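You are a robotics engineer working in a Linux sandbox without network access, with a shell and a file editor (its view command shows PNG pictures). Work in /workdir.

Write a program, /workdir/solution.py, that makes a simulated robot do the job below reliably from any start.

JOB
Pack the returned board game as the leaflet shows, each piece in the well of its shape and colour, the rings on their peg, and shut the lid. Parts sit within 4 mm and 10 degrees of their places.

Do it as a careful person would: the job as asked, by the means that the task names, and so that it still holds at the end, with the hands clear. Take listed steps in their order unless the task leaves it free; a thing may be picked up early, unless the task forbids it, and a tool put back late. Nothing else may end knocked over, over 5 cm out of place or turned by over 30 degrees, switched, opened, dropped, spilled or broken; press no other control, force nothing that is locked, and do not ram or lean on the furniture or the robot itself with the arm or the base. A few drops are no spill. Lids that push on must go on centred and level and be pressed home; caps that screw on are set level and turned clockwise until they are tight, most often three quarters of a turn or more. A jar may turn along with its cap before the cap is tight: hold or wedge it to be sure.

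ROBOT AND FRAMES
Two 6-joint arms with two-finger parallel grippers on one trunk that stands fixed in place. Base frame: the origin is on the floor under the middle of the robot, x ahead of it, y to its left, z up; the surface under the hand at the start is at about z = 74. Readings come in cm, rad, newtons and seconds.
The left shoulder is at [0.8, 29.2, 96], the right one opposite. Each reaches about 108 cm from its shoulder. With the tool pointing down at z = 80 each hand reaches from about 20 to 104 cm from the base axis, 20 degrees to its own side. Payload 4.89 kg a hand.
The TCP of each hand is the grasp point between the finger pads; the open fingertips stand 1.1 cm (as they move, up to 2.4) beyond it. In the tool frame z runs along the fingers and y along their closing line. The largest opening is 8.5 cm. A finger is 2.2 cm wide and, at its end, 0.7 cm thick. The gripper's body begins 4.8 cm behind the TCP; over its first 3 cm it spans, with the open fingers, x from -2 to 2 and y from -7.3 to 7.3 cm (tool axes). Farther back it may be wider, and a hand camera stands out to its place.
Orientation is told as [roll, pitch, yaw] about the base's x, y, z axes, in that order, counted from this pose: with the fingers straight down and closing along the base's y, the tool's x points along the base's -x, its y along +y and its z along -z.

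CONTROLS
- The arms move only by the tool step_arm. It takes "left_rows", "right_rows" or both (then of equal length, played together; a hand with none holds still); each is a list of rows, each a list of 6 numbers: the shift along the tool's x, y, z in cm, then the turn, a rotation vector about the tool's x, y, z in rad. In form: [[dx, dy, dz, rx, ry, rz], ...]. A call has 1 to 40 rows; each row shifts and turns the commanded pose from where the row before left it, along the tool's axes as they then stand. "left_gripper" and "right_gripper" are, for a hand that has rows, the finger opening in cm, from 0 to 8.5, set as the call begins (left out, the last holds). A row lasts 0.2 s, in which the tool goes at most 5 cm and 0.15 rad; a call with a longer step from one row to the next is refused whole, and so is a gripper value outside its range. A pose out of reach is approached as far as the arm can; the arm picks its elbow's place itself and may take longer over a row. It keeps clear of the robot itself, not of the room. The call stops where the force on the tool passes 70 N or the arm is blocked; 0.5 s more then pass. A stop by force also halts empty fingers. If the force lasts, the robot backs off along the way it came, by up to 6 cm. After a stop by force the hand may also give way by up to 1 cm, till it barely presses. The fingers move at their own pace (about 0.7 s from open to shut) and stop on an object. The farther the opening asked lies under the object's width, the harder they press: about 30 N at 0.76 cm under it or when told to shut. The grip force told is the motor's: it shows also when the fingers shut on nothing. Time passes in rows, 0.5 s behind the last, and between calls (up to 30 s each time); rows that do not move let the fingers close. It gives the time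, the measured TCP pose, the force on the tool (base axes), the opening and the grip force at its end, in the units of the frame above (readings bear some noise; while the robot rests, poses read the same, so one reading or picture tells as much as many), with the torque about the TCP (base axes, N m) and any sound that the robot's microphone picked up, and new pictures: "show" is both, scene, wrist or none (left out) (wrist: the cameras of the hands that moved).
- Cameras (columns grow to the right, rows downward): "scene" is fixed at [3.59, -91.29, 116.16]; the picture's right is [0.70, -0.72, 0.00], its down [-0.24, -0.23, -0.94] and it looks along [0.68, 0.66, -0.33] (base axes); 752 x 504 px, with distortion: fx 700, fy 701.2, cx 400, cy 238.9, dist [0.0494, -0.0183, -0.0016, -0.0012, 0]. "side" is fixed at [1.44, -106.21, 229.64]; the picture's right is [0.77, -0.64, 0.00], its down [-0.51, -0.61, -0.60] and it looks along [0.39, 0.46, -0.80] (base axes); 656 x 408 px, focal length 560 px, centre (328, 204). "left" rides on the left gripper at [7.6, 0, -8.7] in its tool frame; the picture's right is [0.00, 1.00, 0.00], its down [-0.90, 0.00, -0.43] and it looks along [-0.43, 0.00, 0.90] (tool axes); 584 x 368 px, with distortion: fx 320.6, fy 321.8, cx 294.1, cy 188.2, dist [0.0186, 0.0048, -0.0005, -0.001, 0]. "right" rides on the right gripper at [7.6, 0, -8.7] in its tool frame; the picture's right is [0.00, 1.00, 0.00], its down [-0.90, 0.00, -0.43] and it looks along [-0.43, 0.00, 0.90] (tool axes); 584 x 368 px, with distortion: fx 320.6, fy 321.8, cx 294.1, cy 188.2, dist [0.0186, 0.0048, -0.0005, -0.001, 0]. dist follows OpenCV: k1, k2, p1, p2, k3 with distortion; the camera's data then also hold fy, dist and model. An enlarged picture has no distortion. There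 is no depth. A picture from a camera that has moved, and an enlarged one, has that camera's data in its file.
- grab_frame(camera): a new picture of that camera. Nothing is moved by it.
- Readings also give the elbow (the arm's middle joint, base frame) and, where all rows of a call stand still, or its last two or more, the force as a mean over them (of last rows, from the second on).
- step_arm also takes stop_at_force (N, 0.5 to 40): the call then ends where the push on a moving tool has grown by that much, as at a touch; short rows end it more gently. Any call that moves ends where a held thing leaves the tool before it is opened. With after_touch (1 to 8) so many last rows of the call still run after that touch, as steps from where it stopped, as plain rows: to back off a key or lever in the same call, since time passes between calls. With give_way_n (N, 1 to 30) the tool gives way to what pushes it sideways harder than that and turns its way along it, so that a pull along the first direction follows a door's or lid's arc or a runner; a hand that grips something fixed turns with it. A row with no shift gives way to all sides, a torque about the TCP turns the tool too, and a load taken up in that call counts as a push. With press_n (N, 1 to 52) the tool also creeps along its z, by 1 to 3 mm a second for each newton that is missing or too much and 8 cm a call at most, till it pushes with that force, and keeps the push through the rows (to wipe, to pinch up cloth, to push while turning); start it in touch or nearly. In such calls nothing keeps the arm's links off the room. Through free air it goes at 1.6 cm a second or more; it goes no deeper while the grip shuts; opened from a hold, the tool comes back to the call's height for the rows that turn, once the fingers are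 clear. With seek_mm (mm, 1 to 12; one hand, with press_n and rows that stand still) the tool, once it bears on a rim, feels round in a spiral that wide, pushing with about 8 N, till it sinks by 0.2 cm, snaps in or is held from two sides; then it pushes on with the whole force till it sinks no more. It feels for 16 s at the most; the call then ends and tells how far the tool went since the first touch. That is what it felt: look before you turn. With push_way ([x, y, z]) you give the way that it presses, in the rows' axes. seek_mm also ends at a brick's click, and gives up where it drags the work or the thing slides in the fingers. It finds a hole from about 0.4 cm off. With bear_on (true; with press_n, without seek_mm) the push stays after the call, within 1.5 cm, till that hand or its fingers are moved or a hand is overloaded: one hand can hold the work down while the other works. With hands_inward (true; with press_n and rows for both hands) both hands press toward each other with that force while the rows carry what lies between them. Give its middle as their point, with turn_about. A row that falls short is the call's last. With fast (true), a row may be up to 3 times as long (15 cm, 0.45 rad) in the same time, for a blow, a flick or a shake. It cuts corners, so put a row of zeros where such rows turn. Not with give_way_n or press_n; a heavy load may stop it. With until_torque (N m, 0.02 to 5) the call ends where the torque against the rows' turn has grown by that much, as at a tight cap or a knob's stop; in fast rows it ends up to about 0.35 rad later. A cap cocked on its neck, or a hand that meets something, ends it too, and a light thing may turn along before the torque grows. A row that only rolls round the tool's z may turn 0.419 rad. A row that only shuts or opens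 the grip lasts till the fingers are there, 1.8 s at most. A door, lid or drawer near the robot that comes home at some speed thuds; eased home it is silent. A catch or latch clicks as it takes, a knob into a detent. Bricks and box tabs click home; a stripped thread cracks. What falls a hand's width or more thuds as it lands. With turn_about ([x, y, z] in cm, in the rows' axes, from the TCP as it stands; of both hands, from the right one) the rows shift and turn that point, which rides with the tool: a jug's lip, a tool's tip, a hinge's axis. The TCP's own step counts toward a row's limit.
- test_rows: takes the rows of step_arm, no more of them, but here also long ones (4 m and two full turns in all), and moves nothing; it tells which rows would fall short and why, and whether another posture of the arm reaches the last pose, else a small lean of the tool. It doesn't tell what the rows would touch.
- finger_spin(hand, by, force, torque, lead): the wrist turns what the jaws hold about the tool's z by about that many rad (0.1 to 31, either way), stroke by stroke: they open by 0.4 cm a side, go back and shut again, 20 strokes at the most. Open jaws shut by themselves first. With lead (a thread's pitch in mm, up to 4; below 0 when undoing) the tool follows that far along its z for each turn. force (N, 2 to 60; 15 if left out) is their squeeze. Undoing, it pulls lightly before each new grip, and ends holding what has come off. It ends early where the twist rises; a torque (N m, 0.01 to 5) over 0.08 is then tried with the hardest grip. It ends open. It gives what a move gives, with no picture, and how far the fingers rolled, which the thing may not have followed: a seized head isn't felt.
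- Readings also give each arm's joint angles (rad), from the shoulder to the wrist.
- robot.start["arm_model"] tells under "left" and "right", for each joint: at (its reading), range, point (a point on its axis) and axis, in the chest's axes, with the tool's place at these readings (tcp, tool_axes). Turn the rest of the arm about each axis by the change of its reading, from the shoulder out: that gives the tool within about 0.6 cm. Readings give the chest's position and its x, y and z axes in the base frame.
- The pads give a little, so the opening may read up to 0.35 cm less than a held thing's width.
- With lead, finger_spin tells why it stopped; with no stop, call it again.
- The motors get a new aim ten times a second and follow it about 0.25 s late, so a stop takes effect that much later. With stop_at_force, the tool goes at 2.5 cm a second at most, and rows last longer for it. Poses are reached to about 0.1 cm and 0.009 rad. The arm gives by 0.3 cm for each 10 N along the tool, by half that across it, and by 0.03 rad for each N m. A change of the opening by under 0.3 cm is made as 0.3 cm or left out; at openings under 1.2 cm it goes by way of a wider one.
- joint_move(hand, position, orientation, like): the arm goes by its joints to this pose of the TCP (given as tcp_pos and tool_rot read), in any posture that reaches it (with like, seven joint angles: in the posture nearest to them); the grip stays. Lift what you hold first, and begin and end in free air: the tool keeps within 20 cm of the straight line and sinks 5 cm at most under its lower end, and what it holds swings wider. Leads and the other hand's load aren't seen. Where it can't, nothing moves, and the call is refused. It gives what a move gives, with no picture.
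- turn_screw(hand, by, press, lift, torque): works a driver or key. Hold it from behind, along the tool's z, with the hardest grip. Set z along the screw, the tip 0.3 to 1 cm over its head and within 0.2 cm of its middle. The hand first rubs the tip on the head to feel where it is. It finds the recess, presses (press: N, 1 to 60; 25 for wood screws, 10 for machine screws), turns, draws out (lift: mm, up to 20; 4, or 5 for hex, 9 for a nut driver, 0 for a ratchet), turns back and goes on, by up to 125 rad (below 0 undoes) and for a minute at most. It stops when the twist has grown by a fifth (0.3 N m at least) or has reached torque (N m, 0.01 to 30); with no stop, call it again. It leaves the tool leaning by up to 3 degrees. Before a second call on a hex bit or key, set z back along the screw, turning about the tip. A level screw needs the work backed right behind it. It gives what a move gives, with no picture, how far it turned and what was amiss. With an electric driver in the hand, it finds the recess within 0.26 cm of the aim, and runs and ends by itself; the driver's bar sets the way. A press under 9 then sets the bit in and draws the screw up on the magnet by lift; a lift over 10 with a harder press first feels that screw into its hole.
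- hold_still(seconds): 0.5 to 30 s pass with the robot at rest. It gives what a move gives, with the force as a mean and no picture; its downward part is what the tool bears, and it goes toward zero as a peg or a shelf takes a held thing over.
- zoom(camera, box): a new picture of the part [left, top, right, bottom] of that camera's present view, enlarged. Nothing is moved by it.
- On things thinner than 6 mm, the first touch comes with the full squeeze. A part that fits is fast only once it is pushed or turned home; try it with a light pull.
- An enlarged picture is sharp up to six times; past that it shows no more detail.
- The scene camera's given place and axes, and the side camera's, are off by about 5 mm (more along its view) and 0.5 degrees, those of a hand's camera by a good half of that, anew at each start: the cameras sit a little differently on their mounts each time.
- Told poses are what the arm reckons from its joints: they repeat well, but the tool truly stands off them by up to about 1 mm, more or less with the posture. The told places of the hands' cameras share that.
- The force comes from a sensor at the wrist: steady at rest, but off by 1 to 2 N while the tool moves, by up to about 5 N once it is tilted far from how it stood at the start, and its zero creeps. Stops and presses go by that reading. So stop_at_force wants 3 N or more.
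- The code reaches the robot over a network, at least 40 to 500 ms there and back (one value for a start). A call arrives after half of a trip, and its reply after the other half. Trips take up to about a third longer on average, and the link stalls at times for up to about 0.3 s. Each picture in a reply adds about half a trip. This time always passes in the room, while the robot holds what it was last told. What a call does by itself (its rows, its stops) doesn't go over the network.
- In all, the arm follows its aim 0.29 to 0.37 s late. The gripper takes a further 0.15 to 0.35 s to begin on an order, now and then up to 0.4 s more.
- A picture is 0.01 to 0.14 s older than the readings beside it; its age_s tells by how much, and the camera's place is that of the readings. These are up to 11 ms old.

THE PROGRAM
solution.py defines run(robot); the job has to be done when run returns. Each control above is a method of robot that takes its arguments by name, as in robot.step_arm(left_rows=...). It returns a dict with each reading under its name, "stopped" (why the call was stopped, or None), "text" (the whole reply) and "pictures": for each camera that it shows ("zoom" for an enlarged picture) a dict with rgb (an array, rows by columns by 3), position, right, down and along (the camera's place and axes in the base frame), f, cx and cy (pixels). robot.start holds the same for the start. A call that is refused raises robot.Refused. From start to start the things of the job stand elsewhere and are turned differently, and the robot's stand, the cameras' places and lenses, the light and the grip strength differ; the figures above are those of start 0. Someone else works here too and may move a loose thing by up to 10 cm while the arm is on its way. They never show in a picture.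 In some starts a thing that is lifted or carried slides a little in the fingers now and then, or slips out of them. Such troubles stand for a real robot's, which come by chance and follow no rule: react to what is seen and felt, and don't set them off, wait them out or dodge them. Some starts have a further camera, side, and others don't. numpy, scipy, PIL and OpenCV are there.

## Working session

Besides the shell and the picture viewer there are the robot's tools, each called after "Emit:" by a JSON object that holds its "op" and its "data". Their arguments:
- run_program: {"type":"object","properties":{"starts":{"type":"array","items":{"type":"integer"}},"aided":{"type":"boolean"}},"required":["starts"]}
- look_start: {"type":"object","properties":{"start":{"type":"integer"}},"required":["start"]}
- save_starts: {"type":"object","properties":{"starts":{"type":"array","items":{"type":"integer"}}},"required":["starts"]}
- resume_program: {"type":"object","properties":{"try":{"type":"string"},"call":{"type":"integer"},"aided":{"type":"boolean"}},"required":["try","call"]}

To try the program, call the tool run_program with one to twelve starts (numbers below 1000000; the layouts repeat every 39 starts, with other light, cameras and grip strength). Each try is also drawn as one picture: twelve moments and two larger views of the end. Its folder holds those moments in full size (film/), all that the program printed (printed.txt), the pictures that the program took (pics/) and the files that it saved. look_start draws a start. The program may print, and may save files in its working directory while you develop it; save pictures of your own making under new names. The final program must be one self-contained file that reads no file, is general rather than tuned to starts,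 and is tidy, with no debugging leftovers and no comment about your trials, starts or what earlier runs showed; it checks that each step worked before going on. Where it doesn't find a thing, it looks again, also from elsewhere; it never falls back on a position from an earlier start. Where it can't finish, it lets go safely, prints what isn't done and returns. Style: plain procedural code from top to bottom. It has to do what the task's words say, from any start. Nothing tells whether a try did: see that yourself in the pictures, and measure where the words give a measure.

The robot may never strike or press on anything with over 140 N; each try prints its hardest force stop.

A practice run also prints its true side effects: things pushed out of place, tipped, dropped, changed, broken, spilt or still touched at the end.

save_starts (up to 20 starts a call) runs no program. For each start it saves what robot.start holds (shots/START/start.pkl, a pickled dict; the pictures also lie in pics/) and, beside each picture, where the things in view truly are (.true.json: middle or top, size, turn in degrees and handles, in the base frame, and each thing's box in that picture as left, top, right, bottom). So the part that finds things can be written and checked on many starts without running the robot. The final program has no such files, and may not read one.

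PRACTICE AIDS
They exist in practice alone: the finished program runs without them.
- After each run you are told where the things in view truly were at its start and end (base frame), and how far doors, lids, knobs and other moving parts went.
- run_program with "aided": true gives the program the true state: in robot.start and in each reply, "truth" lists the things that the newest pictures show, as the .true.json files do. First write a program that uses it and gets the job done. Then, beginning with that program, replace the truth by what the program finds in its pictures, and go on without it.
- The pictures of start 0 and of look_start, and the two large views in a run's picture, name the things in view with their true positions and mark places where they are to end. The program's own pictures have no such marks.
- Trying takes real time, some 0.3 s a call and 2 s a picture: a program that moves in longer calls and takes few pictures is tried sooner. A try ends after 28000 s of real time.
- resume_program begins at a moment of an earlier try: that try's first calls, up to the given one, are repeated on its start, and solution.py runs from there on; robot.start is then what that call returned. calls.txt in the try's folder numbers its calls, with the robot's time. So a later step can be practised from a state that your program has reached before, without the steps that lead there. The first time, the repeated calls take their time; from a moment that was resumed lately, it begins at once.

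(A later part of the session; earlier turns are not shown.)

View /workdir/v/a.png

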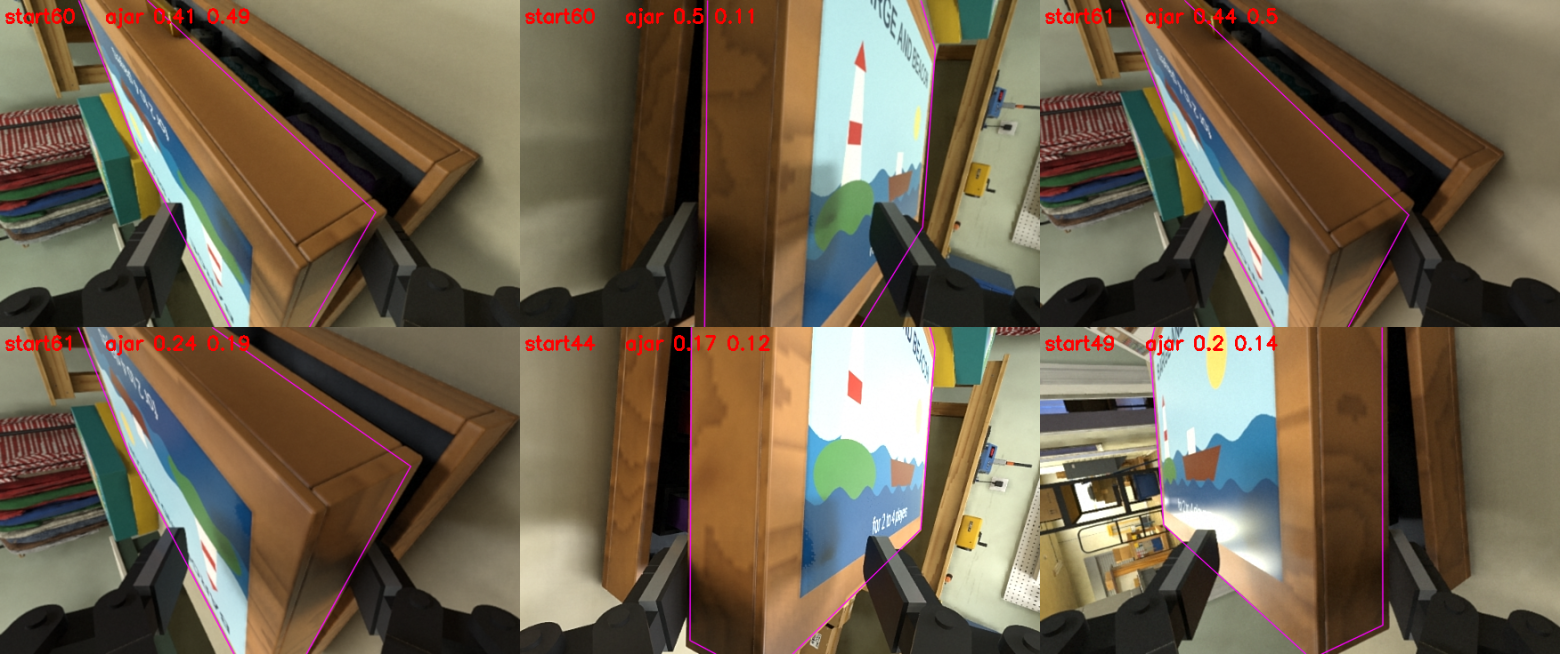

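```bash
cd /workdir && ls && cat src/p8.py && cat w9.py && cat off.py
```

```text
__pycache__
a1.py
a2.py
ba0.pkl
ba_case.py
ba_piece.py
build.sh
c1.py
c10.py
c2.py
c3.py
c4.py
c5.py
c6.py
c7.py
c8.py
c9.py
calls.py
crops.py
dev.py
e1.py
e10.py
e11.py
e2.py
e3.py
e4.py
e5.py
e6.py
e7.py
e8.py
e9.py
ed.py
f1.py
f2.py
f3.py
f4.py
f5.py
f6.py
fin.sh
g.py
g2.py
g3.py
g4.py
g5.py
h2.py
h3.py
h4.py
h5.py
h6.py
h7.py
hard.py
leant.py
lib0.py
link.py
lint.py
logs.py
mk.sh
mont.py
o1.txt
o2.txt
odd.py
off.py
pics
resume.sh
runs
see.py
shots
show.sh
solution.py
src
src_v1
src_v2
src_v3
src_v4
src_v5
src_v6
start0
stats.py
t1.py
t2.py
t3.py
t4.py
t5.py
t6.py
t7.py
t8.py
truth.py
v
views0.pkl
views1.pkl
vis0.py
w1.py
w2.py
w3.py
w4.py
w5.py
w6.py
w7.py
w8.py
w9.py
wedged.pkl
why.py
# ---------------------------------------------------------------- the lid

CAGE, AJAR = 7.0, 0.2


def cage(hold, angle, depth=2.0):
    """The tool pose with an end of the lid loosely between the fingers, which reach so deep past its farther edge.

    A hold is the end, the distance from the hinge, the tool's lean and its swing, and the way round of the fingers.
    """
    end, along, lean, swing, flip = hold
    lid = lid_pose(angle)
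    z = (state["case"] @ pose(turn=swing * UP))[:3, 0] * -end * np.sin(lean) - UP * np.cos(lean)
    inward = unit(z - lid[:3, 1] * (z @ lid[:3, 1]))
    y = -end * np.cross(inward, lid[:3, 1])
    sine, cosine = -inward @ lid[:3, 2], y @ lid[:3, 2]
    tips = apply(lid, (end * OUTER[2, 0], -along, LID_TOP * (sine < 0))) + depth * inward
    tips += y * np.copysign(LID_TOP + depth * abs(sine), sine) / cosine / 2
    return frame(flip * y, z, tips - tip(CAGE) * z)


def lid_holds():
    """The hands and holds that can lead the open lid down till it is ajar, the best first."""
    holds = grid((-1, 1), (19.5, 16, 12), (0.96, 0.8), (0, -0.35, 0.35, -0.7, 0.7), (-1, 1))
    found = []
    for hand in HANDS:
        gaps = clearance(hand, np.array([cage(hold, state["open"], -3) for hold in holds]), CAGE, obstacles(hand))
        plays, yaws = [], []
        for angle in np.linspace(state["open"], AJAR, 10):
            tools = np.array([cage(hold, angle) for hold in holds])
            gaps = np.minimum(gaps, supposing({"lid": angle}, lambda: clearance(hand, tools, CAGE, obstacles(hand))))
            plays.append(links(hand, tools)[1])
            yaws.append(stances_of(hand, tools)[:, 5])
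        costs = -0.3 * holds[:, 1] - 5 * holds[:, 2] + 2 * abs(holds[:, 3]) - 0.5 * np.min(plays, 0).clip(max=6)
        good = (gaps > 0.15) & (abs(np.diff(yaws, axis=0)).max(0) < 1)
        found += [(cost, hand, hold) for cost, hold in zip(costs[good], holds[good])]
    return [(hand, hold) for _, hand, hold in sorted(found, key=lambda entry: entry[0])]


def swing_lid(hand, hold, start, end):
    shares = (1 - np.cos(np.linspace(0, np.pi, 39))) / 2
    return play_rows(hand, [cage(hold, start + (end - start) * share) for share in shares[1:]], stop_at_force=18)


def lower_lid(hand, hold):
    """Take the open lid between the fingers and lead it down till it is ajar. Tells whether it is seen to be so."""
    if not go(hand, cage(hold, state["lid"], -3), CAGE):
        return False
    if not feel(hand, cage(hold, state["lid"]), 0.5, 8):
        let_go_of_lid(hand)
        return False
    if swing_lid(hand, hold, state["lid"], AJAR):
        view = picture(hand)
        support = measure_lid([view], [AJAR - 0.04])[1]
        inside = refine([view], state["case"], case_marks, (0.3, 0.3, 0, 0, 0, 0.01), (0.5, 0.3, 0.2, 0.12))[2]
        print("   ajar", round(support, 2), round(inside, 2))  # DEV
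        if support > inside:
            state["lid"], state["lid holders"] = AJAR, {hand: tool(hand)}
            return True
    raise_lid(hand, hold)
    return False


def raise_lid(hand, hold):
    """Lead the lid back till it rests open, and let go of it."""
    now = min(np.arange(AJAR, state["open"], 0.01), key=lambda angle: apart(cage(hold, angle), tool(hand))[0])
    state["lid holders"] = {hand: tool(hand)}
    go(other(hand), home(other(hand)))
    swing_lid(hand, hold, now, state["open"])
    let_go_of_lid(hand)


def let_go_of_lid(hand):
    """Draw the fingers off the open lid, and see where it and the case stand."""
    glide(hand, tool(hand) @ pose(-6 * UP))
    state["lid"], state["lid holders"] = state["open"], {}
    views = close_views(apply(state["case"], (0, 5, 2)), apply(lid_pose(state["open"]), LID), 1)
    for view in views:
        follow_case(view)
    angle, support = measure_lid(views, state["open"] - np.array([0, 0.1, 0.2]))
    print("   raised", round(np.degrees(angle), 1), round(np.degrees(state["open"]), 1), round(support, 2))  # DEV
    if support > 0.5 and not state["case lost"]:
        state["lid"] = angle


def barred_pieces():
    return [piece for piece in loose() if not picks(piece)]


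def clear_behind(place):
    """One hand holds the lid low, while the other brings out what the open lid hides or bars."""
    behind = state["cells"][state["unseen"] & (norm(state["cells"] - apply(state["case"], (0, 19, 1)), axis=1) < 24)
                            & (apply(inv(state["case"]), state["cells"])[:, 1] > 14)]
    stuck = barred_pieces()
    if any(over_case(middle_of(piece)) for piece in loose(place)):
        return False
    best = 0, None, None
    for hand, hold in {(hand, *hold[[0, 3, 4]]): (hand, hold) for hand, hold in lid_holds()[::-1]}.values():
        scene = {"lid": AJAR, "lid holders": {hand: cage(hold, AJAR)}}
        merit = sum(supposing(scene, lambda: min(len(picks(piece)), 30) ** 0.3)
                    * (5 if piece["kind"] == place["kind"] else 1) for piece in stuck)
        if not loose(place) and len(behind):
            merit += 5 * supposing(scene, lambda: min(len(vantages(behind.mean(0), behind)), 30) ** 0.3)
        best = max(best, (merit * (1 + hold[1] / 200), hand, hold), key=lambda entry: entry[0])
    _, hand, hold = best
    print("   behind", len(stuck), len(behind), best)  # DEV
    if not hand or not lower_lid(hand, hold):
        return False
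    view = view_from(vantages(behind.mean(0), behind)) if len(behind) else None
    if view:
        notice(view)
    for _ in range(10):
        search(place)
        stuck = supposing({"lid": state["open"], "lid holders": {}}, barred_pieces)
        plans = ((piece, wanted, relay(piece, picks(piece), wanted))
                 for piece in stuck for wanted in places_for(piece)[:1])
        piece, wanted, plan = next((entry for entry in plans if entry[2]), (None, None, None))
        if not plan:
            break
        if take(piece, plan):
            deliver(plan, wanted)
    raise_lid(hand, hold)
    return True


def ease_home(hand, hold):
    """Slide the lower fingertip down past the wall's edge, so that it bears the lid till the gap has closed."""
    end, along, _, _, flip = hold
    T = cage(hold, AJAR)
    ends = apply(inv(T) @ lid_pose(0), [(end * OUTER[2, 0], -along + aside, 0) for aside in (-5, 5)])
    edge = np.array([ends[0] + (ends[1] - ends[0]) * (x - ends[0, 0]) / (ends[1] - ends[0])[0] for x in (-1.1, 1.1)])
    _, y, z = edge[edge[:, 2].argmin()] + 0.16 * UP
    last = T @ pose((0, y + flip * (CAGE / 2 - 0.6), z - tip(CAGE)))
    return (feel(hand, T @ pose((z - tip(CAGE)) * UP), 0.2, 12) and feel(hand, last, 0.1, 12)
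            and glide(hand, last @ pose(-4 * UP)))


def lid_is_shut():
    """Touch the lid near its front edge, and tell by the height whether it is shut."""
    tools = tools_at([[*apply(state["case"], (x, y, WALL + LID_TOP + tip(0) + 2)), 0, 0, yaw]
                      for y in (-8, -2) for x in (0, -11, 11) for yaw in (0, np.pi / 2)])
    choices = [(hand, T) for hand in HANDS for T in tools[clearance(hand, tools, 0, obstacles(hand)) > 1]]
    for hand, T in sorted(choices, key=lambda choice: apart(tool(choice[0]), home(choice[0]))[0] < 2)[:3]:
        if go(hand, shifted(T, 3 * UP), 0):
            feel(hand, shifted(T, -2.6 * UP), 0.2, 4)
            gap = tool(hand)[2, 3] - (T[2, 3] - 2)
            print("   gap", gap)  # DEV
            glide(hand, shifted(T, 6 * UP))
            return abs(gap) < 0.4
    return False


def shut_lid():
    for attempt in range(4):
        if state["case lost"]:
            seek_case()
        holds = lid_holds()
        if not holds:
            break
        hand, hold = holds[4 * attempt % len(holds)]
        print("   lid", hand, hold)  # DEV
        if lower_lid(hand, hold):
            state["lid"], state["lid holders"] = 0.0, {}
            ease_home(hand, hold)
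            return lid_is_shut()
        print("LID failed", state["reading"]["stopped"])  # DEV
    return False


exec(open('off.py').read())
import re
ims=[]
for d in ['025_start60','025_start61','024_start44','024_start49']:
    L=open(f'runs/{d}/dev.txt').read().splitlines()
    for i,l in enumerate(L):
        if l.startswith('   ajar') and any(x.startswith('   lid ') for x in L[:i]):
            c=int(re.search(r'call (\d+)',L[i-1])[1]); v=restore(d,c); im=bgr(v,1)
            draw_body(im,v,placed(LID_BODIES[0],lid_pose(AJAR-0.04)))
            cv2.putText(im,d[4:]+l,(5,25),0,0.7,(0,0,255),2); ims.append(im)
    restore.__defaults__[0].clear()
mont(ims,'v/a.png',3,520)
import sys,glob,time
from logs import *
from mont import mont
from truth import truth
for f in sorted(glob.glob('/workdir/src/p*.py')): exec(compile(open(f).read(),f,'exec'))
np.set_printoptions(precision=2,suppress=True,linewidth=200)
KIND={'die':'die','pack':'card pack','boat':'boat','timer':'sand timer','ring':'ring','tile':'island'}
def true_pieces(s):
    out=[]
    for t in truth(s%39):
        w=t['name'].split(); T=pose([*t['centre'][:2],74],[0,0,np.radians(t['yaw'])])
        if w[-1]=='case': case=T; continue
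        k=KIND[w[-1]]; out.append(dict(kind=k,colour={'ring':'orange','island':'green','sand timer':'black'}.get(k,w[0]),pose=T))
    return case,out
def survey_views(d):
    state.update(mount={h:np.eye(4) for h in HANDS},scenery=[],pieces=[]); state['lid holders']={}; V=[]
    for c,p,r in pics(d):
        state['reading']=r; V.append(view_of(p,c))
    state['tint']={h:table_tint([v for v in V if v['hand']==h]) for h in HANDS}
    return V
S12=[1, 2, 6, 7, 9, 11, 17, 23, 30, 33, 34, 38]
def draw_body(im,v,b,col=(255,0,255),k=1):
    h=cv2.convexHull(np.float32(project(v,b['corners']))); cv2.polylines(im,[np.int32(((h+.5)*k-.5)*16)],True,col,1,cv2.LINE_AA,4)
def draw_pts(im,v,Q,col=(0,0,255),k=1):
    for q in project(v,Q): cv2.circle(im,tuple(np.int32(((q+.5)*k-.5)*16)),14,col,-1,cv2.LINE_AA,4)
def bgr(v,k=1): return cv2.resize(np.ascontiguousarray(v['lens']['rgb'][...,::-1]),None,fx=k,fy=k,interpolation=cv2.INTER_CUBIC)
class _R: pass
def restore(d,call,cache={}):
    if d not in cache: cache[d]=load(d),pickle.load(open(f'/workdir/runs/{d}/states.pkl','rb'))
    (start,log),S=cache[d]; state.clear(); state.update(pickle.loads(S[call])); r=log[call][2]; state['reading']=r; state.setdefault('lid holders',{}); state.setdefault('tries',0); state.setdefault('dice',np.random.default_rng(0))
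    state['robot']=_R(); state['robot'].start=start
    for p in state['pieces']:
        if p['place']: p['place']=[q for q in PLACES if np.allclose(q['pose'],p['place']['pose'])][0]
    h=list(r['pictures'])[0]; return view_of(r['pictures'][h],h)
def drawn(v,k=2,case=True):
    im=bgr(v,k)
    if case and 'case' in state:
        m=case_marks(v,state['case'])
        if len(m): draw_pts(im,v,apply(state['case'],m[:,:3]),(0,255,255),k)
    for p in state['pieces']:
        m=piece_marks(p['kind'],[])(v,p['pose'])
        if len(m): draw_pts(im,v,apply(p['pose'],m[:,:3]),(255,0,255),k)
    return im
```

```bash
cd /workdir && cat src/p4a.py
```

```text
# ---------------------------------------------------------------- pictures

# The range of hue, and the least purity where the colour is light and where it is dark.
HUES = {"red": (-25, 12, 0.3, 0.35), "orange": (12, 37, 0.36, 0.55), "yellow": (37, 68, 0.39, 0.62),
        "green": (85, 151, 0.22, 0.25), "teal": (149, 203, 0.22, 0.25), "blue": (203, 243, 0.3, 0.3),
        "purple": (248, 310, 0.22, 0.22)}


def view_of(shot, hand):
    """A picture of a hand's camera, with the parts of the robot that may hide things in it."""
    told = pose(shot["position"])
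    told[:3, :3] = Rotation.from_matrix(np.transpose([shot[axis] for axis in ("right", "down", "along")])).as_matrix()
    screens = [placed(body, tool(hand)) for body in gripper(opening_of(hand))[0]]
    return {"hand": hand, "lens": shot, "told": told, "size": np.array(shot["rgb"].shape[1::-1]),
            "rgb": cv2.GaussianBlur(shot["rgb"].astype(np.float32), (0, 0), 0.8),
            "screens": screens + arm_bodies(other(hand), tool(other(hand)), WIDEST)[1:]}


def camera(view):
    return view["told"] @ state["mount"][view["hand"]]


def pixels(view, points):
    """Where points that are given in the camera's frame show in the picture."""
    lens = view["lens"]
    k1, k2, p1, p2, k3 = lens.get("dist", [0] * 5)
    depth = np.maximum(points[..., 2], 0.1)
    x, y = points[..., 0] / depth, points[..., 1] / depth
    r = np.minimum(x * x + y * y, 3)
    gain = 1 + k1 * r + k2 * r ** 2 + k3 * r ** 3
    return np.stack([lens["cx"] + lens["f"] * (x * gain + 2 * p1 * x * y + p2 * (r + 2 * x * x)),
                     lens["cy"] + lens.get("fy", lens["f"]) * (y * gain + 2 * p2 * x * y + p1 * (r + 2 * y * y))], -1)


def project(view, points):
    return pixels(view, apply(inv(camera(view)), points))


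def ground(view, spot, level):
    """The point at this height that a pixel shows."""
    lens = view["lens"]
    ray = np.array([0.0, 0.0, 1.0])
    for _ in range(4):
        ray[:2] += (spot - pixels(view, ray)) / lens["f"]
    eye, ray = camera(view)[:3, 3], camera(view)[:3, :3] @ ray
    return eye + ray * (level - eye[2]) / min(ray[2], -0.05)


def in_sight(view, points, bodies=(), border=4):
    spots, eye = project(view, points), camera(view)[:3, 3]
    seen = ((spots > border) & (spots < view["size"] - border)).all(1)
    seen[seen] = ~hidden(eye, points[seen], view["screens"], 0.12) & ~hidden(eye, points[seen], bodies)
    return seen


def sample(image, spots):
    spots = np.float32(spots)
    return cv2.remap(image, spots[..., 0], spots[..., 1], cv2.INTER_LINEAR, borderMode=cv2.BORDER_REPLICATE)


def table_tint(views):
    """The colour that this camera gives to a grey as light as the table, which is beige."""
    points = grid(np.arange(58, 100), np.arange(-55, 50), [TABLE])
    rgb = np.vstack([sample(view["rgb"], project(view, points[in_sight(view, points)])[None])[0] for view in views])
    return np.median(rgb[rgb[:, 1] > np.percentile(rgb[:, 1], 45)], 0) / np.float32([1, 0.975, 0.83])


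def disc(size):
    return cv2.getStructuringElement(cv2.MORPH_ELLIPSE, (size, size))


def colours(view):
    """A mask of the picture for each colour."""
    if "masks" not in view:
        rgb = view["rgb"] / state["tint"][view["hand"]]
        (hue, purity, light), white = cv2.split(cv2.cvtColor(rgb, cv2.COLOR_RGB2HSV)), rgb.min(2)
        masks = {name: ((hue - low) % 360 < high - low) & (purity > np.where(light > 0.8, pale, dark)) & (light > 0.08)
                 for name, (low, high, pale, dark) in HUES.items()}
        masks["table"] = (abs(hue - 52) < 25) & (purity > 0.1) & (purity < 0.47 - 0.13 * light) & (light > 0.12)
        masks["grey"] = (purity < 0.13) | (abs(hue - 52) < 35) & (purity < 0.3)
        masks["lit table"] = masks["table"] & (light > 0.72)
        light = light * (cv2.blur(np.float32(masks["table"]), (61, 61)) + 0.01) / (
            cv2.blur(light * masks["table"], (61, 61)) + 0.01)
        masks["pale"] = (purity < 0.11) & (light > 0.7)
        masks["white"] = (purity < 0.13) & (light > 1.14)
        masks["black"] = (light < 0.78) & (purity < 0.25) & (0.92 * rgb[..., :2].max(2) < rgb[..., 2] + 0.005)
        masks["dark"] = masks["black"] | (light < 0.55)
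        around = cv2.medianBlur(np.uint8(120 * white.clip(max=2)), 91) / 120
        masks["light"] = masks["grey"] & (white > 1.3 * around + 0.03)
        ridges = np.uint8(masks["grey"] & (cv2.morphologyEx(white, cv2.MORPH_TOPHAT, disc(7)) > 0.12))
        masks["posts"] = cv2.morphologyEx(ridges, cv2.MORPH_CLOSE, disc(15)) > 0
        view["masks"] = masks
    return view["masks"]


def edge_offsets(view, spots, normals, reach, signs):
    """How far along the normals the nearest strong edges lie, and how strong they are.

    A sign other than zero tells on which side the edge is lighter.
    """
    steps = np.arange(-reach - 1, reach + 1.01, 0.5)
    lines = spots[:, None] + steps[:, None] * normals[:, None]
    profile = sum(sample(view["rgb"], lines + aside * normals[:, None, ::-1] * [-1, 1]) for aside in (-1.5, 0, 1.5)) / 3
    change, steps = profile[:, 2:] - profile[:, :-2], steps[2:-2]
    slope = np.where(signs[:, None] == 0, norm(change, axis=2), (change.sum(2) * signs[:, None] / 1.73).clip(0))
    before, here, after = slope[:, :-2], slope[:, 1:-1], slope[:, 2:]
    merit = np.where((here >= before) & (here > after), here * np.exp(-(steps / reach) ** 2), 0)
    best = np.arange(len(spots)), merit.argmax(1)
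    shift = 0.25 * (before - after)[best] / np.minimum((before - 2 * here + after)[best], -1e-6)
    return steps[best[1]] + shift.clip(-0.5, 0.5), np.where(merit[best] > 0, here[best], 0)


def refine(views, T, marks, spread, reaches, axes=None, mount_spread=(0,) * 6):
    """Fit a body's pose to the edges in the views, and with mount_spread the camera's seat too.

    marks(view, pose) gives the visible edge points in the body's frame: point, way, sign and weight.
    The spreads tell how far the pose may be off along and about the axes; each reach is one round of search.
    Returns the pose, the seat's change and the share of the points that lie on an edge.
    """
    axes = T if axes is None else axes
    spread = np.r_[spread, mount_spread]
    free = np.flatnonzero(spread)
    x = np.zeros(12)

    def guess(x):
        return axes @ pose(x[:3], x[3:6]) @ inv(axes) @ T, pose(x[6:9], x[9:])

    def misfit(x):
        body, seat = guess(x)
        return np.concatenate([((pixels(view, apply(inv(camera(view) @ seat) @ body, points)) - spots) * normals).sum(1)
                               for view, points, spots, normals, _ in matches])

    for reach in reaches:
        body, seat = guess(x)
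        matches, count = [], 0
        for view in views:
            rows = marks(view, body)
            if len(rows) > 3:
                M = inv(camera(view) @ seat) @ body
                points = apply(M, rows[:, :3])
                spots = pixels(view, points)
                normals = unit(pixels(view, apply(M, rows[:, :3] + 0.01 * rows[:, 3:6])) - spots) @ [[0, 1], [-1, 0]]
                width = max(2, round(reach * view["lens"]["f"] / np.median(points[:, 2])))
                offsets, strength = edge_offsets(view, spots, normals, width, rows[:, 6])
                good = strength > 3
                matches.append((view, rows[good, :3], (spots + offsets[:, None] * normals)[good], normals[good],
                                rows[good, 7] * (strength[good] / 12).clip(max=1)))
                count += rows[:, 7].sum()
        weights = np.concatenate([[]] + [match[4] for match in matches])
        if len(weights) < 8:
            return T, np.eye(4), 0.0
        errors = misfit(x)
        slopes = np.transpose([(misfit(x + 0.01 * spread * np.eye(12)[n]) - errors) / 0.01 for n in free])
        step = np.zeros(len(free))
        for scale in np.geomspace(width, max(0.6, width / 6), 6):
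            weighted = slopes.T * weights / (1 + ((errors + slopes @ step) / scale) ** 2)
            step = -np.linalg.solve(weighted @ slopes + np.eye(len(free)), weighted @ errors + x[free] / spread[free])
        x[free] += step * spread[free]
    return *guess(x), np.sqrt(weights.clip(max=1))[abs(misfit(x)) < 1].sum() / count


def case_lines():
    """The case's edges: point, way, sign, how steeply the side below must face the eye, and which side it is."""
    lines = [(line_of(INNER, WALL, 1.2), 1, 0.05, -1), (line_of(OUTER, WALL, 1.2), 0, -99, 1),
             (line_of(polygon(24, 1.75) + PEG, FLOOR, 1), -1, -99, 1)]
    for _, outline in WELLS:
        lines += [(line_of(outline, FLOOR, 0.5), -1, -0.1, -1), (line_of(grown(outline, 0.2), RIM, 0.5), 1, 0.15, -1),
                  (line_of(grown(outline, 0.445), RIM, 0.5), -1, 0.15, 1)]
    rows = np.vstack([np.c_[line, np.tile(more, (len(line), 1))] for line, *more in lines])
    return rows[rows[:, 1] < 11]


CASE_LINES = case_lines()


def case_marks(view, T):
    rows = CASE_LINES
    rays = apply(inv(T), camera(view)[:3, 3]) - rows[:, :3]
    facing = (np.cross(rows[:, 3:6], UP) * rays).sum(1) * rows[:, 8] / rays[:, 2]
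    sharp = view["lens"]["f"] / norm(rays, axis=1) > 13
    rows = rows[(facing > rows[:, 7]) & (sharp | (rows[:, 2] != RIM))]
    points = apply(T, rows[:, :3] + 0.03 * UP)
    seen = in_sight(view, points, case_bodies(WALLS + [POST]) + lid_bodies(), 10)
    seen &= ~hidden(camera(view)[:3, 3], points, [body_of(piece) for piece in state["pieces"]], 0.25)
    return np.c_[rows[:, :7], np.ones(len(rows))][seen]


def box_marks(hulls, bodies, up_to=99):
    """The marks of a few big boxes that stand among these bodies: their edges, up to this y."""
    rows, own = np.vstack([edges_of(hull, 1.2) for hull in hulls]), [solid(hull) for hull in hulls]
    rows = np.c_[rows[:, :6], np.zeros(len(rows)), np.ones(len(rows))][rows[:, 1] < up_to]

    def marks(view, T):
        seen = ~hidden(apply(inv(T), camera(view)[:3, 3]), rows[:, :3], own, -0.03)
        return rows[seen & in_sight(view, apply(T, rows[:, :3]), bodies)]

    return marks


def piece_marks(kind, bodies):
    """The marks of a kind of piece that stands among these bodies: its outline, its creases and its print."""
    form = SHAPES[kind]

    def marks(view, T):
        eye = apply(inv(T), camera(view)[:3, 3])
        points, ways, first, second = np.split(form["fine edges" if norm(eye) < 35 else "edges"], 4, 1)
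        rays = unit(eye - points)
        a, b, bend = (first * rays).sum(1), (second * rays).sum(1), (first * second).sum(1)
        outline = a * b < 0
        across = unit(np.cross(ways, rays))
        across *= np.sign((across * (first + second)).sum(1))[:, None]
        across = np.where(outline[:, None], across, unit(first + second))
        rounded = points + form["bevel"] * (across - (first + second) / (1 + bend)[:, None])
        seen = (outline | (a > 0.1) & (b > 0.1) & (bend < 0.7)) & ~hidden(eye, points, form["bodies"], -0.03)
        rows = np.c_[rounded, ways, 0 * a, np.where(outline, 1, 0.3)][seen]
        if len(form["lines"]) and unit(eye - form["middle"])[2] > 0.6:
            rows = np.vstack([rows, np.c_[form["lines"], np.tile([0, 1], (len(form["lines"]), 1))]])
        return rows[in_sight(view, apply(T, rows[:, :3]), bodies)]

    return marks


def colour_maps(views, level, names, bodies=()):
    """A grid of points at this height, half a cm apart, and for each colour the share of views that show it there."""
    xs, ys = np.meshgrid(np.arange(34, 140, 0.5), np.arange(-95, 80, 0.5))
    cells = np.stack([xs, ys, np.full(xs.shape, level)], -1)
    votes = {name: np.zeros(xs.shape, np.float32) for name in names}
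    looks = np.full(xs.shape, 0.1, np.float32)
    for view in views:
        seen = in_sight(view, cells.reshape(-1, 3), bodies).reshape(xs.shape)
        spots = project(view, cells)
        looks += seen
        for name in votes:
            votes[name] += seen * sample(np.float32(colours(view)[name]), spots)
    return cells, {name: votes[name] / looks for name in votes}


def find_top(views):
    """The space above the table's top."""
    cells, shares = colour_maps(views, TABLE, ["lit table"], lid_bodies())
    mask = cv2.morphologyEx(np.uint8(shares["lit table"] > 0.6), cv2.MORPH_OPEN, np.ones((9, 9)))
    _, labels, parts, _ = cv2.connectedComponentsWithStats(mask)
    outline = np.vstack([cells[(labels > 0) & (parts[labels, cv2.CC_STAT_AREA] > 1600), :2],
                         apply(state["case"], prism(OUTER, 0))[:, :2]])
    (front, right), (_, left) = outline.min(0), outline.max(0)
    return solid(prism(rectangle(70, left - right) + [front + 35, (left + right) / 2], 0, 200))


def find_print(views, level, patches, window, yaws, bodies=()):
    """How well, and where on the table, a flat pattern of coloured patches matches the views."""
    cells, shares = colour_maps(views, level, {name for name, _ in patches}, bodies)
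    half = int(2 * norm(window, axis=1).max()) + 1

    def drawn(outlines, yaw):
        canvas = np.zeros((2 * half + 1,) * 2, np.float32)
        for outline in outlines:
            corners = 2 * outline @ pose(turn=yaw * UP)[:2, :2].T + half
            cv2.fillConvexPoly(canvas, np.int32(16 * corners), 1, cv2.LINE_8, 4)
        return canvas

    results = []
    for yaw in yaws:
        match = 0
        for name in shares:
            inside = drawn([outline for colour, outline in patches if colour == name], yaw)
            rest = drawn([window], yaw) * (1 - inside)
            kernel = inside / inside.sum() - rest / rest.sum()
            match = match + cv2.filter2D(shares[name], -1, kernel, borderType=cv2.BORDER_CONSTANT)
        best = cells.reshape(-1, 3)[match.argmax()]
        results.append((match.max() / len(shares), pose((*best[:2], TABLE), yaw * UP)))
    return max(results, key=lambda result: result[0])


ON_TABLE = (1, 1, 0, 0, 0, 0.3)
STANDING = (0.3, 0.3, 0, 0, 0, 0.15)
IN_WELL = np.array([0.15, 0.15, 0.15, 0.06, 0.06, 0.08])


def find_case(views):
    """Find the case by its wells' colours. Tells how well they match."""
    patches = [(colour, outline) for colour, outline in WELLS if colour not in ("white", "black")]
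    match, state["case"] = find_print(views, TABLE + 1, patches, INNER, np.radians(np.arange(0, 360, 4)))
    state["case"] = refine(views, state["case"], case_marks, ON_TABLE, (1.2, 0.8, 0.5, 0.3))[0]
    return match


def measure_lid(views, angles):
    """The angle at which the lid's edges fit the views best, and the share of them that fit."""
    marks = box_marks([LID], state["scenery"], -2)
    fits = [refine(views, lid_pose(angle), marks, (0, 0, 0, 0.1, 0, 0), (1.5, 0.7, 0.4)) for angle in angles]
    T, _, support = max(fits, key=lambda fit: fit[2])
    return -turn_of(inv(lid_pose(0)) @ T)[0], support


def find_scenery(views):
    """The leaflet by its white foot, and the stack of boxes by the print on top and then by its edges."""
    yaws, bodies = np.radians(np.arange(-30, 31, 2)), lid_bodies() + case_bodies(WALLS + TRAY[:1])
    strip = [("pale", rectangle(2.5, 42) + [1.25, 0])]
    top = [("teal", rectangle(20, 6) + [0, 10.3]), ("teal", rectangle(20, 4) - [0, 11.3]),
           ("green", rectangle(18.4, 6.4) - [0, 5.8])]
    match, T = find_print(views, TABLE, strip, rectangle(6.5, 52) - [0.75, 0], yaws, bodies)
    found = [placed(LEAFLET, T)] if match > 0.35 else []
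    match, T = find_print(views, TABLE + 10, top, rectangle(26, 33), yaws, bodies)
    if match > 0.35:
        marks = box_marks(stack(0), bodies + found)
        fitted, _, support = max((refine(views, T @ pose((x, 0, 0), yaw * UP), marks, ON_TABLE, (1.5, 1, 0.6, 0.4))
                                  for x, yaw in grid((-2, 0, 2, 4), (-0.06, 0.06))), key=lambda fit: fit[2])
        print("   stack", round(support, 2), T[:2, 3], fitted[:2, 3].round(1), round(yaw_of(fitted), 2))  # DEV
        T, room = (fitted, 0.3) if support > 0.55 else (T, 2)
        found += [placed(solid(box), T) for box in stack(room)]
    return found


def calibrate(hand, views):
    """Find how this hand's camera truly sits, from its views of the case."""
    case, seat, support = refine(views, state["case"], case_marks, ON_TABLE, (0.8, 0.5, 0.3, 0.2, 0.15),
                                 mount_spread=(0.1, 0.1, 0.1, 0.002, 0.002, 0.002))
    if support > 0.4:
        state["case"], state["mount"][hand] = case, state["mount"][hand] @ seat


def rest_poses(kind, fallen):
    """The ways in which a piece can lie on a level surface, round the origin."""
    form = SHAPES[kind]
    poses = []
    for roll in (0, *form["tumbles"]) if fallen else (0,):
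        T, ways = pose(turn=(np.radians(roll), 0, 0)), 1 if roll % 180 else form["ways"]
        T = shifted(T, -apply(T, form["middle"]) * [1, 1, 0] - UP * apply(T, form["whole"]["corners"])[:, 2].min())
        poses += [pose(turn=yaw * UP) @ T for yaw in np.arange(0, 2 * np.pi / ways - 0.01, np.pi / 12)]
    return poses


def outline_of(view, corners):
    return cv2.convexHull(np.float32(project(view, corners)))


def painted(view, bodies):
    """A mask of the picture where these bodies show."""
    mask = np.zeros(view["rgb"].shape[:2], np.uint8)
    for body in bodies:
        if apply(inv(camera(view)), body["corners"])[:, 2].min() > 0.5:
            corners = np.int32(outline_of(view, body["corners"]).clip(-9999, 9999))
            cv2.fillConvexPoly(mask, corners, 1)
            cv2.polylines(mask, [corners], True, 1, 3)
    return mask > 0


def overlap(a, b):
    shared = cv2.intersectConvexConvex(a, b)[0]
    return shared / max(cv2.contourArea(a) + cv2.contourArea(b) - shared, 1)


def match_blob(view, blob, kind, fallen):
    """The pose in which this kind of piece explains a patch of colour best, and how well."""
    form = SHAPES[kind]
    moments = cv2.moments(blob)
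    centre = np.array([moments["m10"], moments["m01"]]) / moments["m00"]
    trials = []
    for T, coloured in itertools.product(rest_poses(kind, fallen), form["coloured"]):
        height = apply(T, coloured).mean(0)[2]
        start = ground(view, centre, TABLE + height)
        T = shifted(T, start - UP * height)
        own = cv2.moments(outline_of(view, apply(T, coloured)))
        if not 0.5 < moments["m00"] / max(own["m00"], 1) < 1.8:
            continue
        T = shifted(T, start - ground(view, np.array([own["m10"], own["m01"]]) / own["m00"], TABLE + height))
        trials.append((overlap(blob, outline_of(view, apply(T, coloured))), T, coloured))
    best = 0, None
    for fit, T, coloured in sorted(trials, key=lambda trial: -trial[0])[:4 if form["ways"] < 4 or fallen else 2]:
        if fit > 0.55:
            T, _, support = refine([view], T, piece_marks(kind, lid_bodies() + case_bodies(WALLS)),
                                   STANDING, (0.5, 0.3, 0.2), pose(apply(T, form["middle"])))
            fit = support * overlap(blob, outline_of(view, apply(T, coloured))) * (1 if upright(T) else 0.8)
            best = max(best, (fit, T), key=lambda pair: pair[0])
    return best


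def sightings(view, colour, fallen=False):
    """The loose pieces of this colour that the view shows."""
    eye = camera(view)[:3, 3]
    alike = view["screens"][:4] + (case_bodies(WALLS) + lid_bodies() if colour in ("orange", "black") else [])
    mask = np.uint8(colours(view)[colour] & ~painted(view, alike))
    gap = int(0.8 * view["lens"]["f"] / (eye[2] - TABLE)) | 1
    mask = cv2.morphologyEx(mask, cv2.MORPH_OPEN, np.ones((2, 2)))
    mask = cv2.morphologyEx(mask, cv2.MORPH_CLOSE, disc(gap))
    found = []
    for contour in cv2.findContours(mask, cv2.RETR_EXTERNAL, cv2.CHAIN_APPROX_SIMPLE)[0]:
        blob = np.float32(cv2.convexHull(contour))
        spot = ground(view, blob[:, 0].mean(0), TABLE + 1)
        scale = view["lens"]["f"] / norm(spot - eye)
        if (scale < 4 or not 1.5 < cv2.contourArea(blob) / scale ** 2 < 45 or over_case(spot)
                or hidden(eye, spot[None], state["scenery"])[0] or hidden(eye, spot[None], lid_bodies(), -1.5)[0]):
            continue
        around = blob[:, 0] + unit(blob[:, 0] - blob[:, 0].mean(0)) * 0.7 * scale
        if sample(np.float32(colours(view)["table"]), around[None]).mean() < 0.4:
            continue
        kinds = sorted({place["kind"] for place in PLACES if place["colour"] == colour})
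        (score, T), kind = max(((match_blob(view, blob, kind, fallen), kind) for kind in kinds),
                               key=lambda pair: pair[0][0])
        if score > 0.38:
            found.append({"kind": kind, "colour": colour, "pose": T, "score": score, "place": None, "scale": scale})
    return found
```

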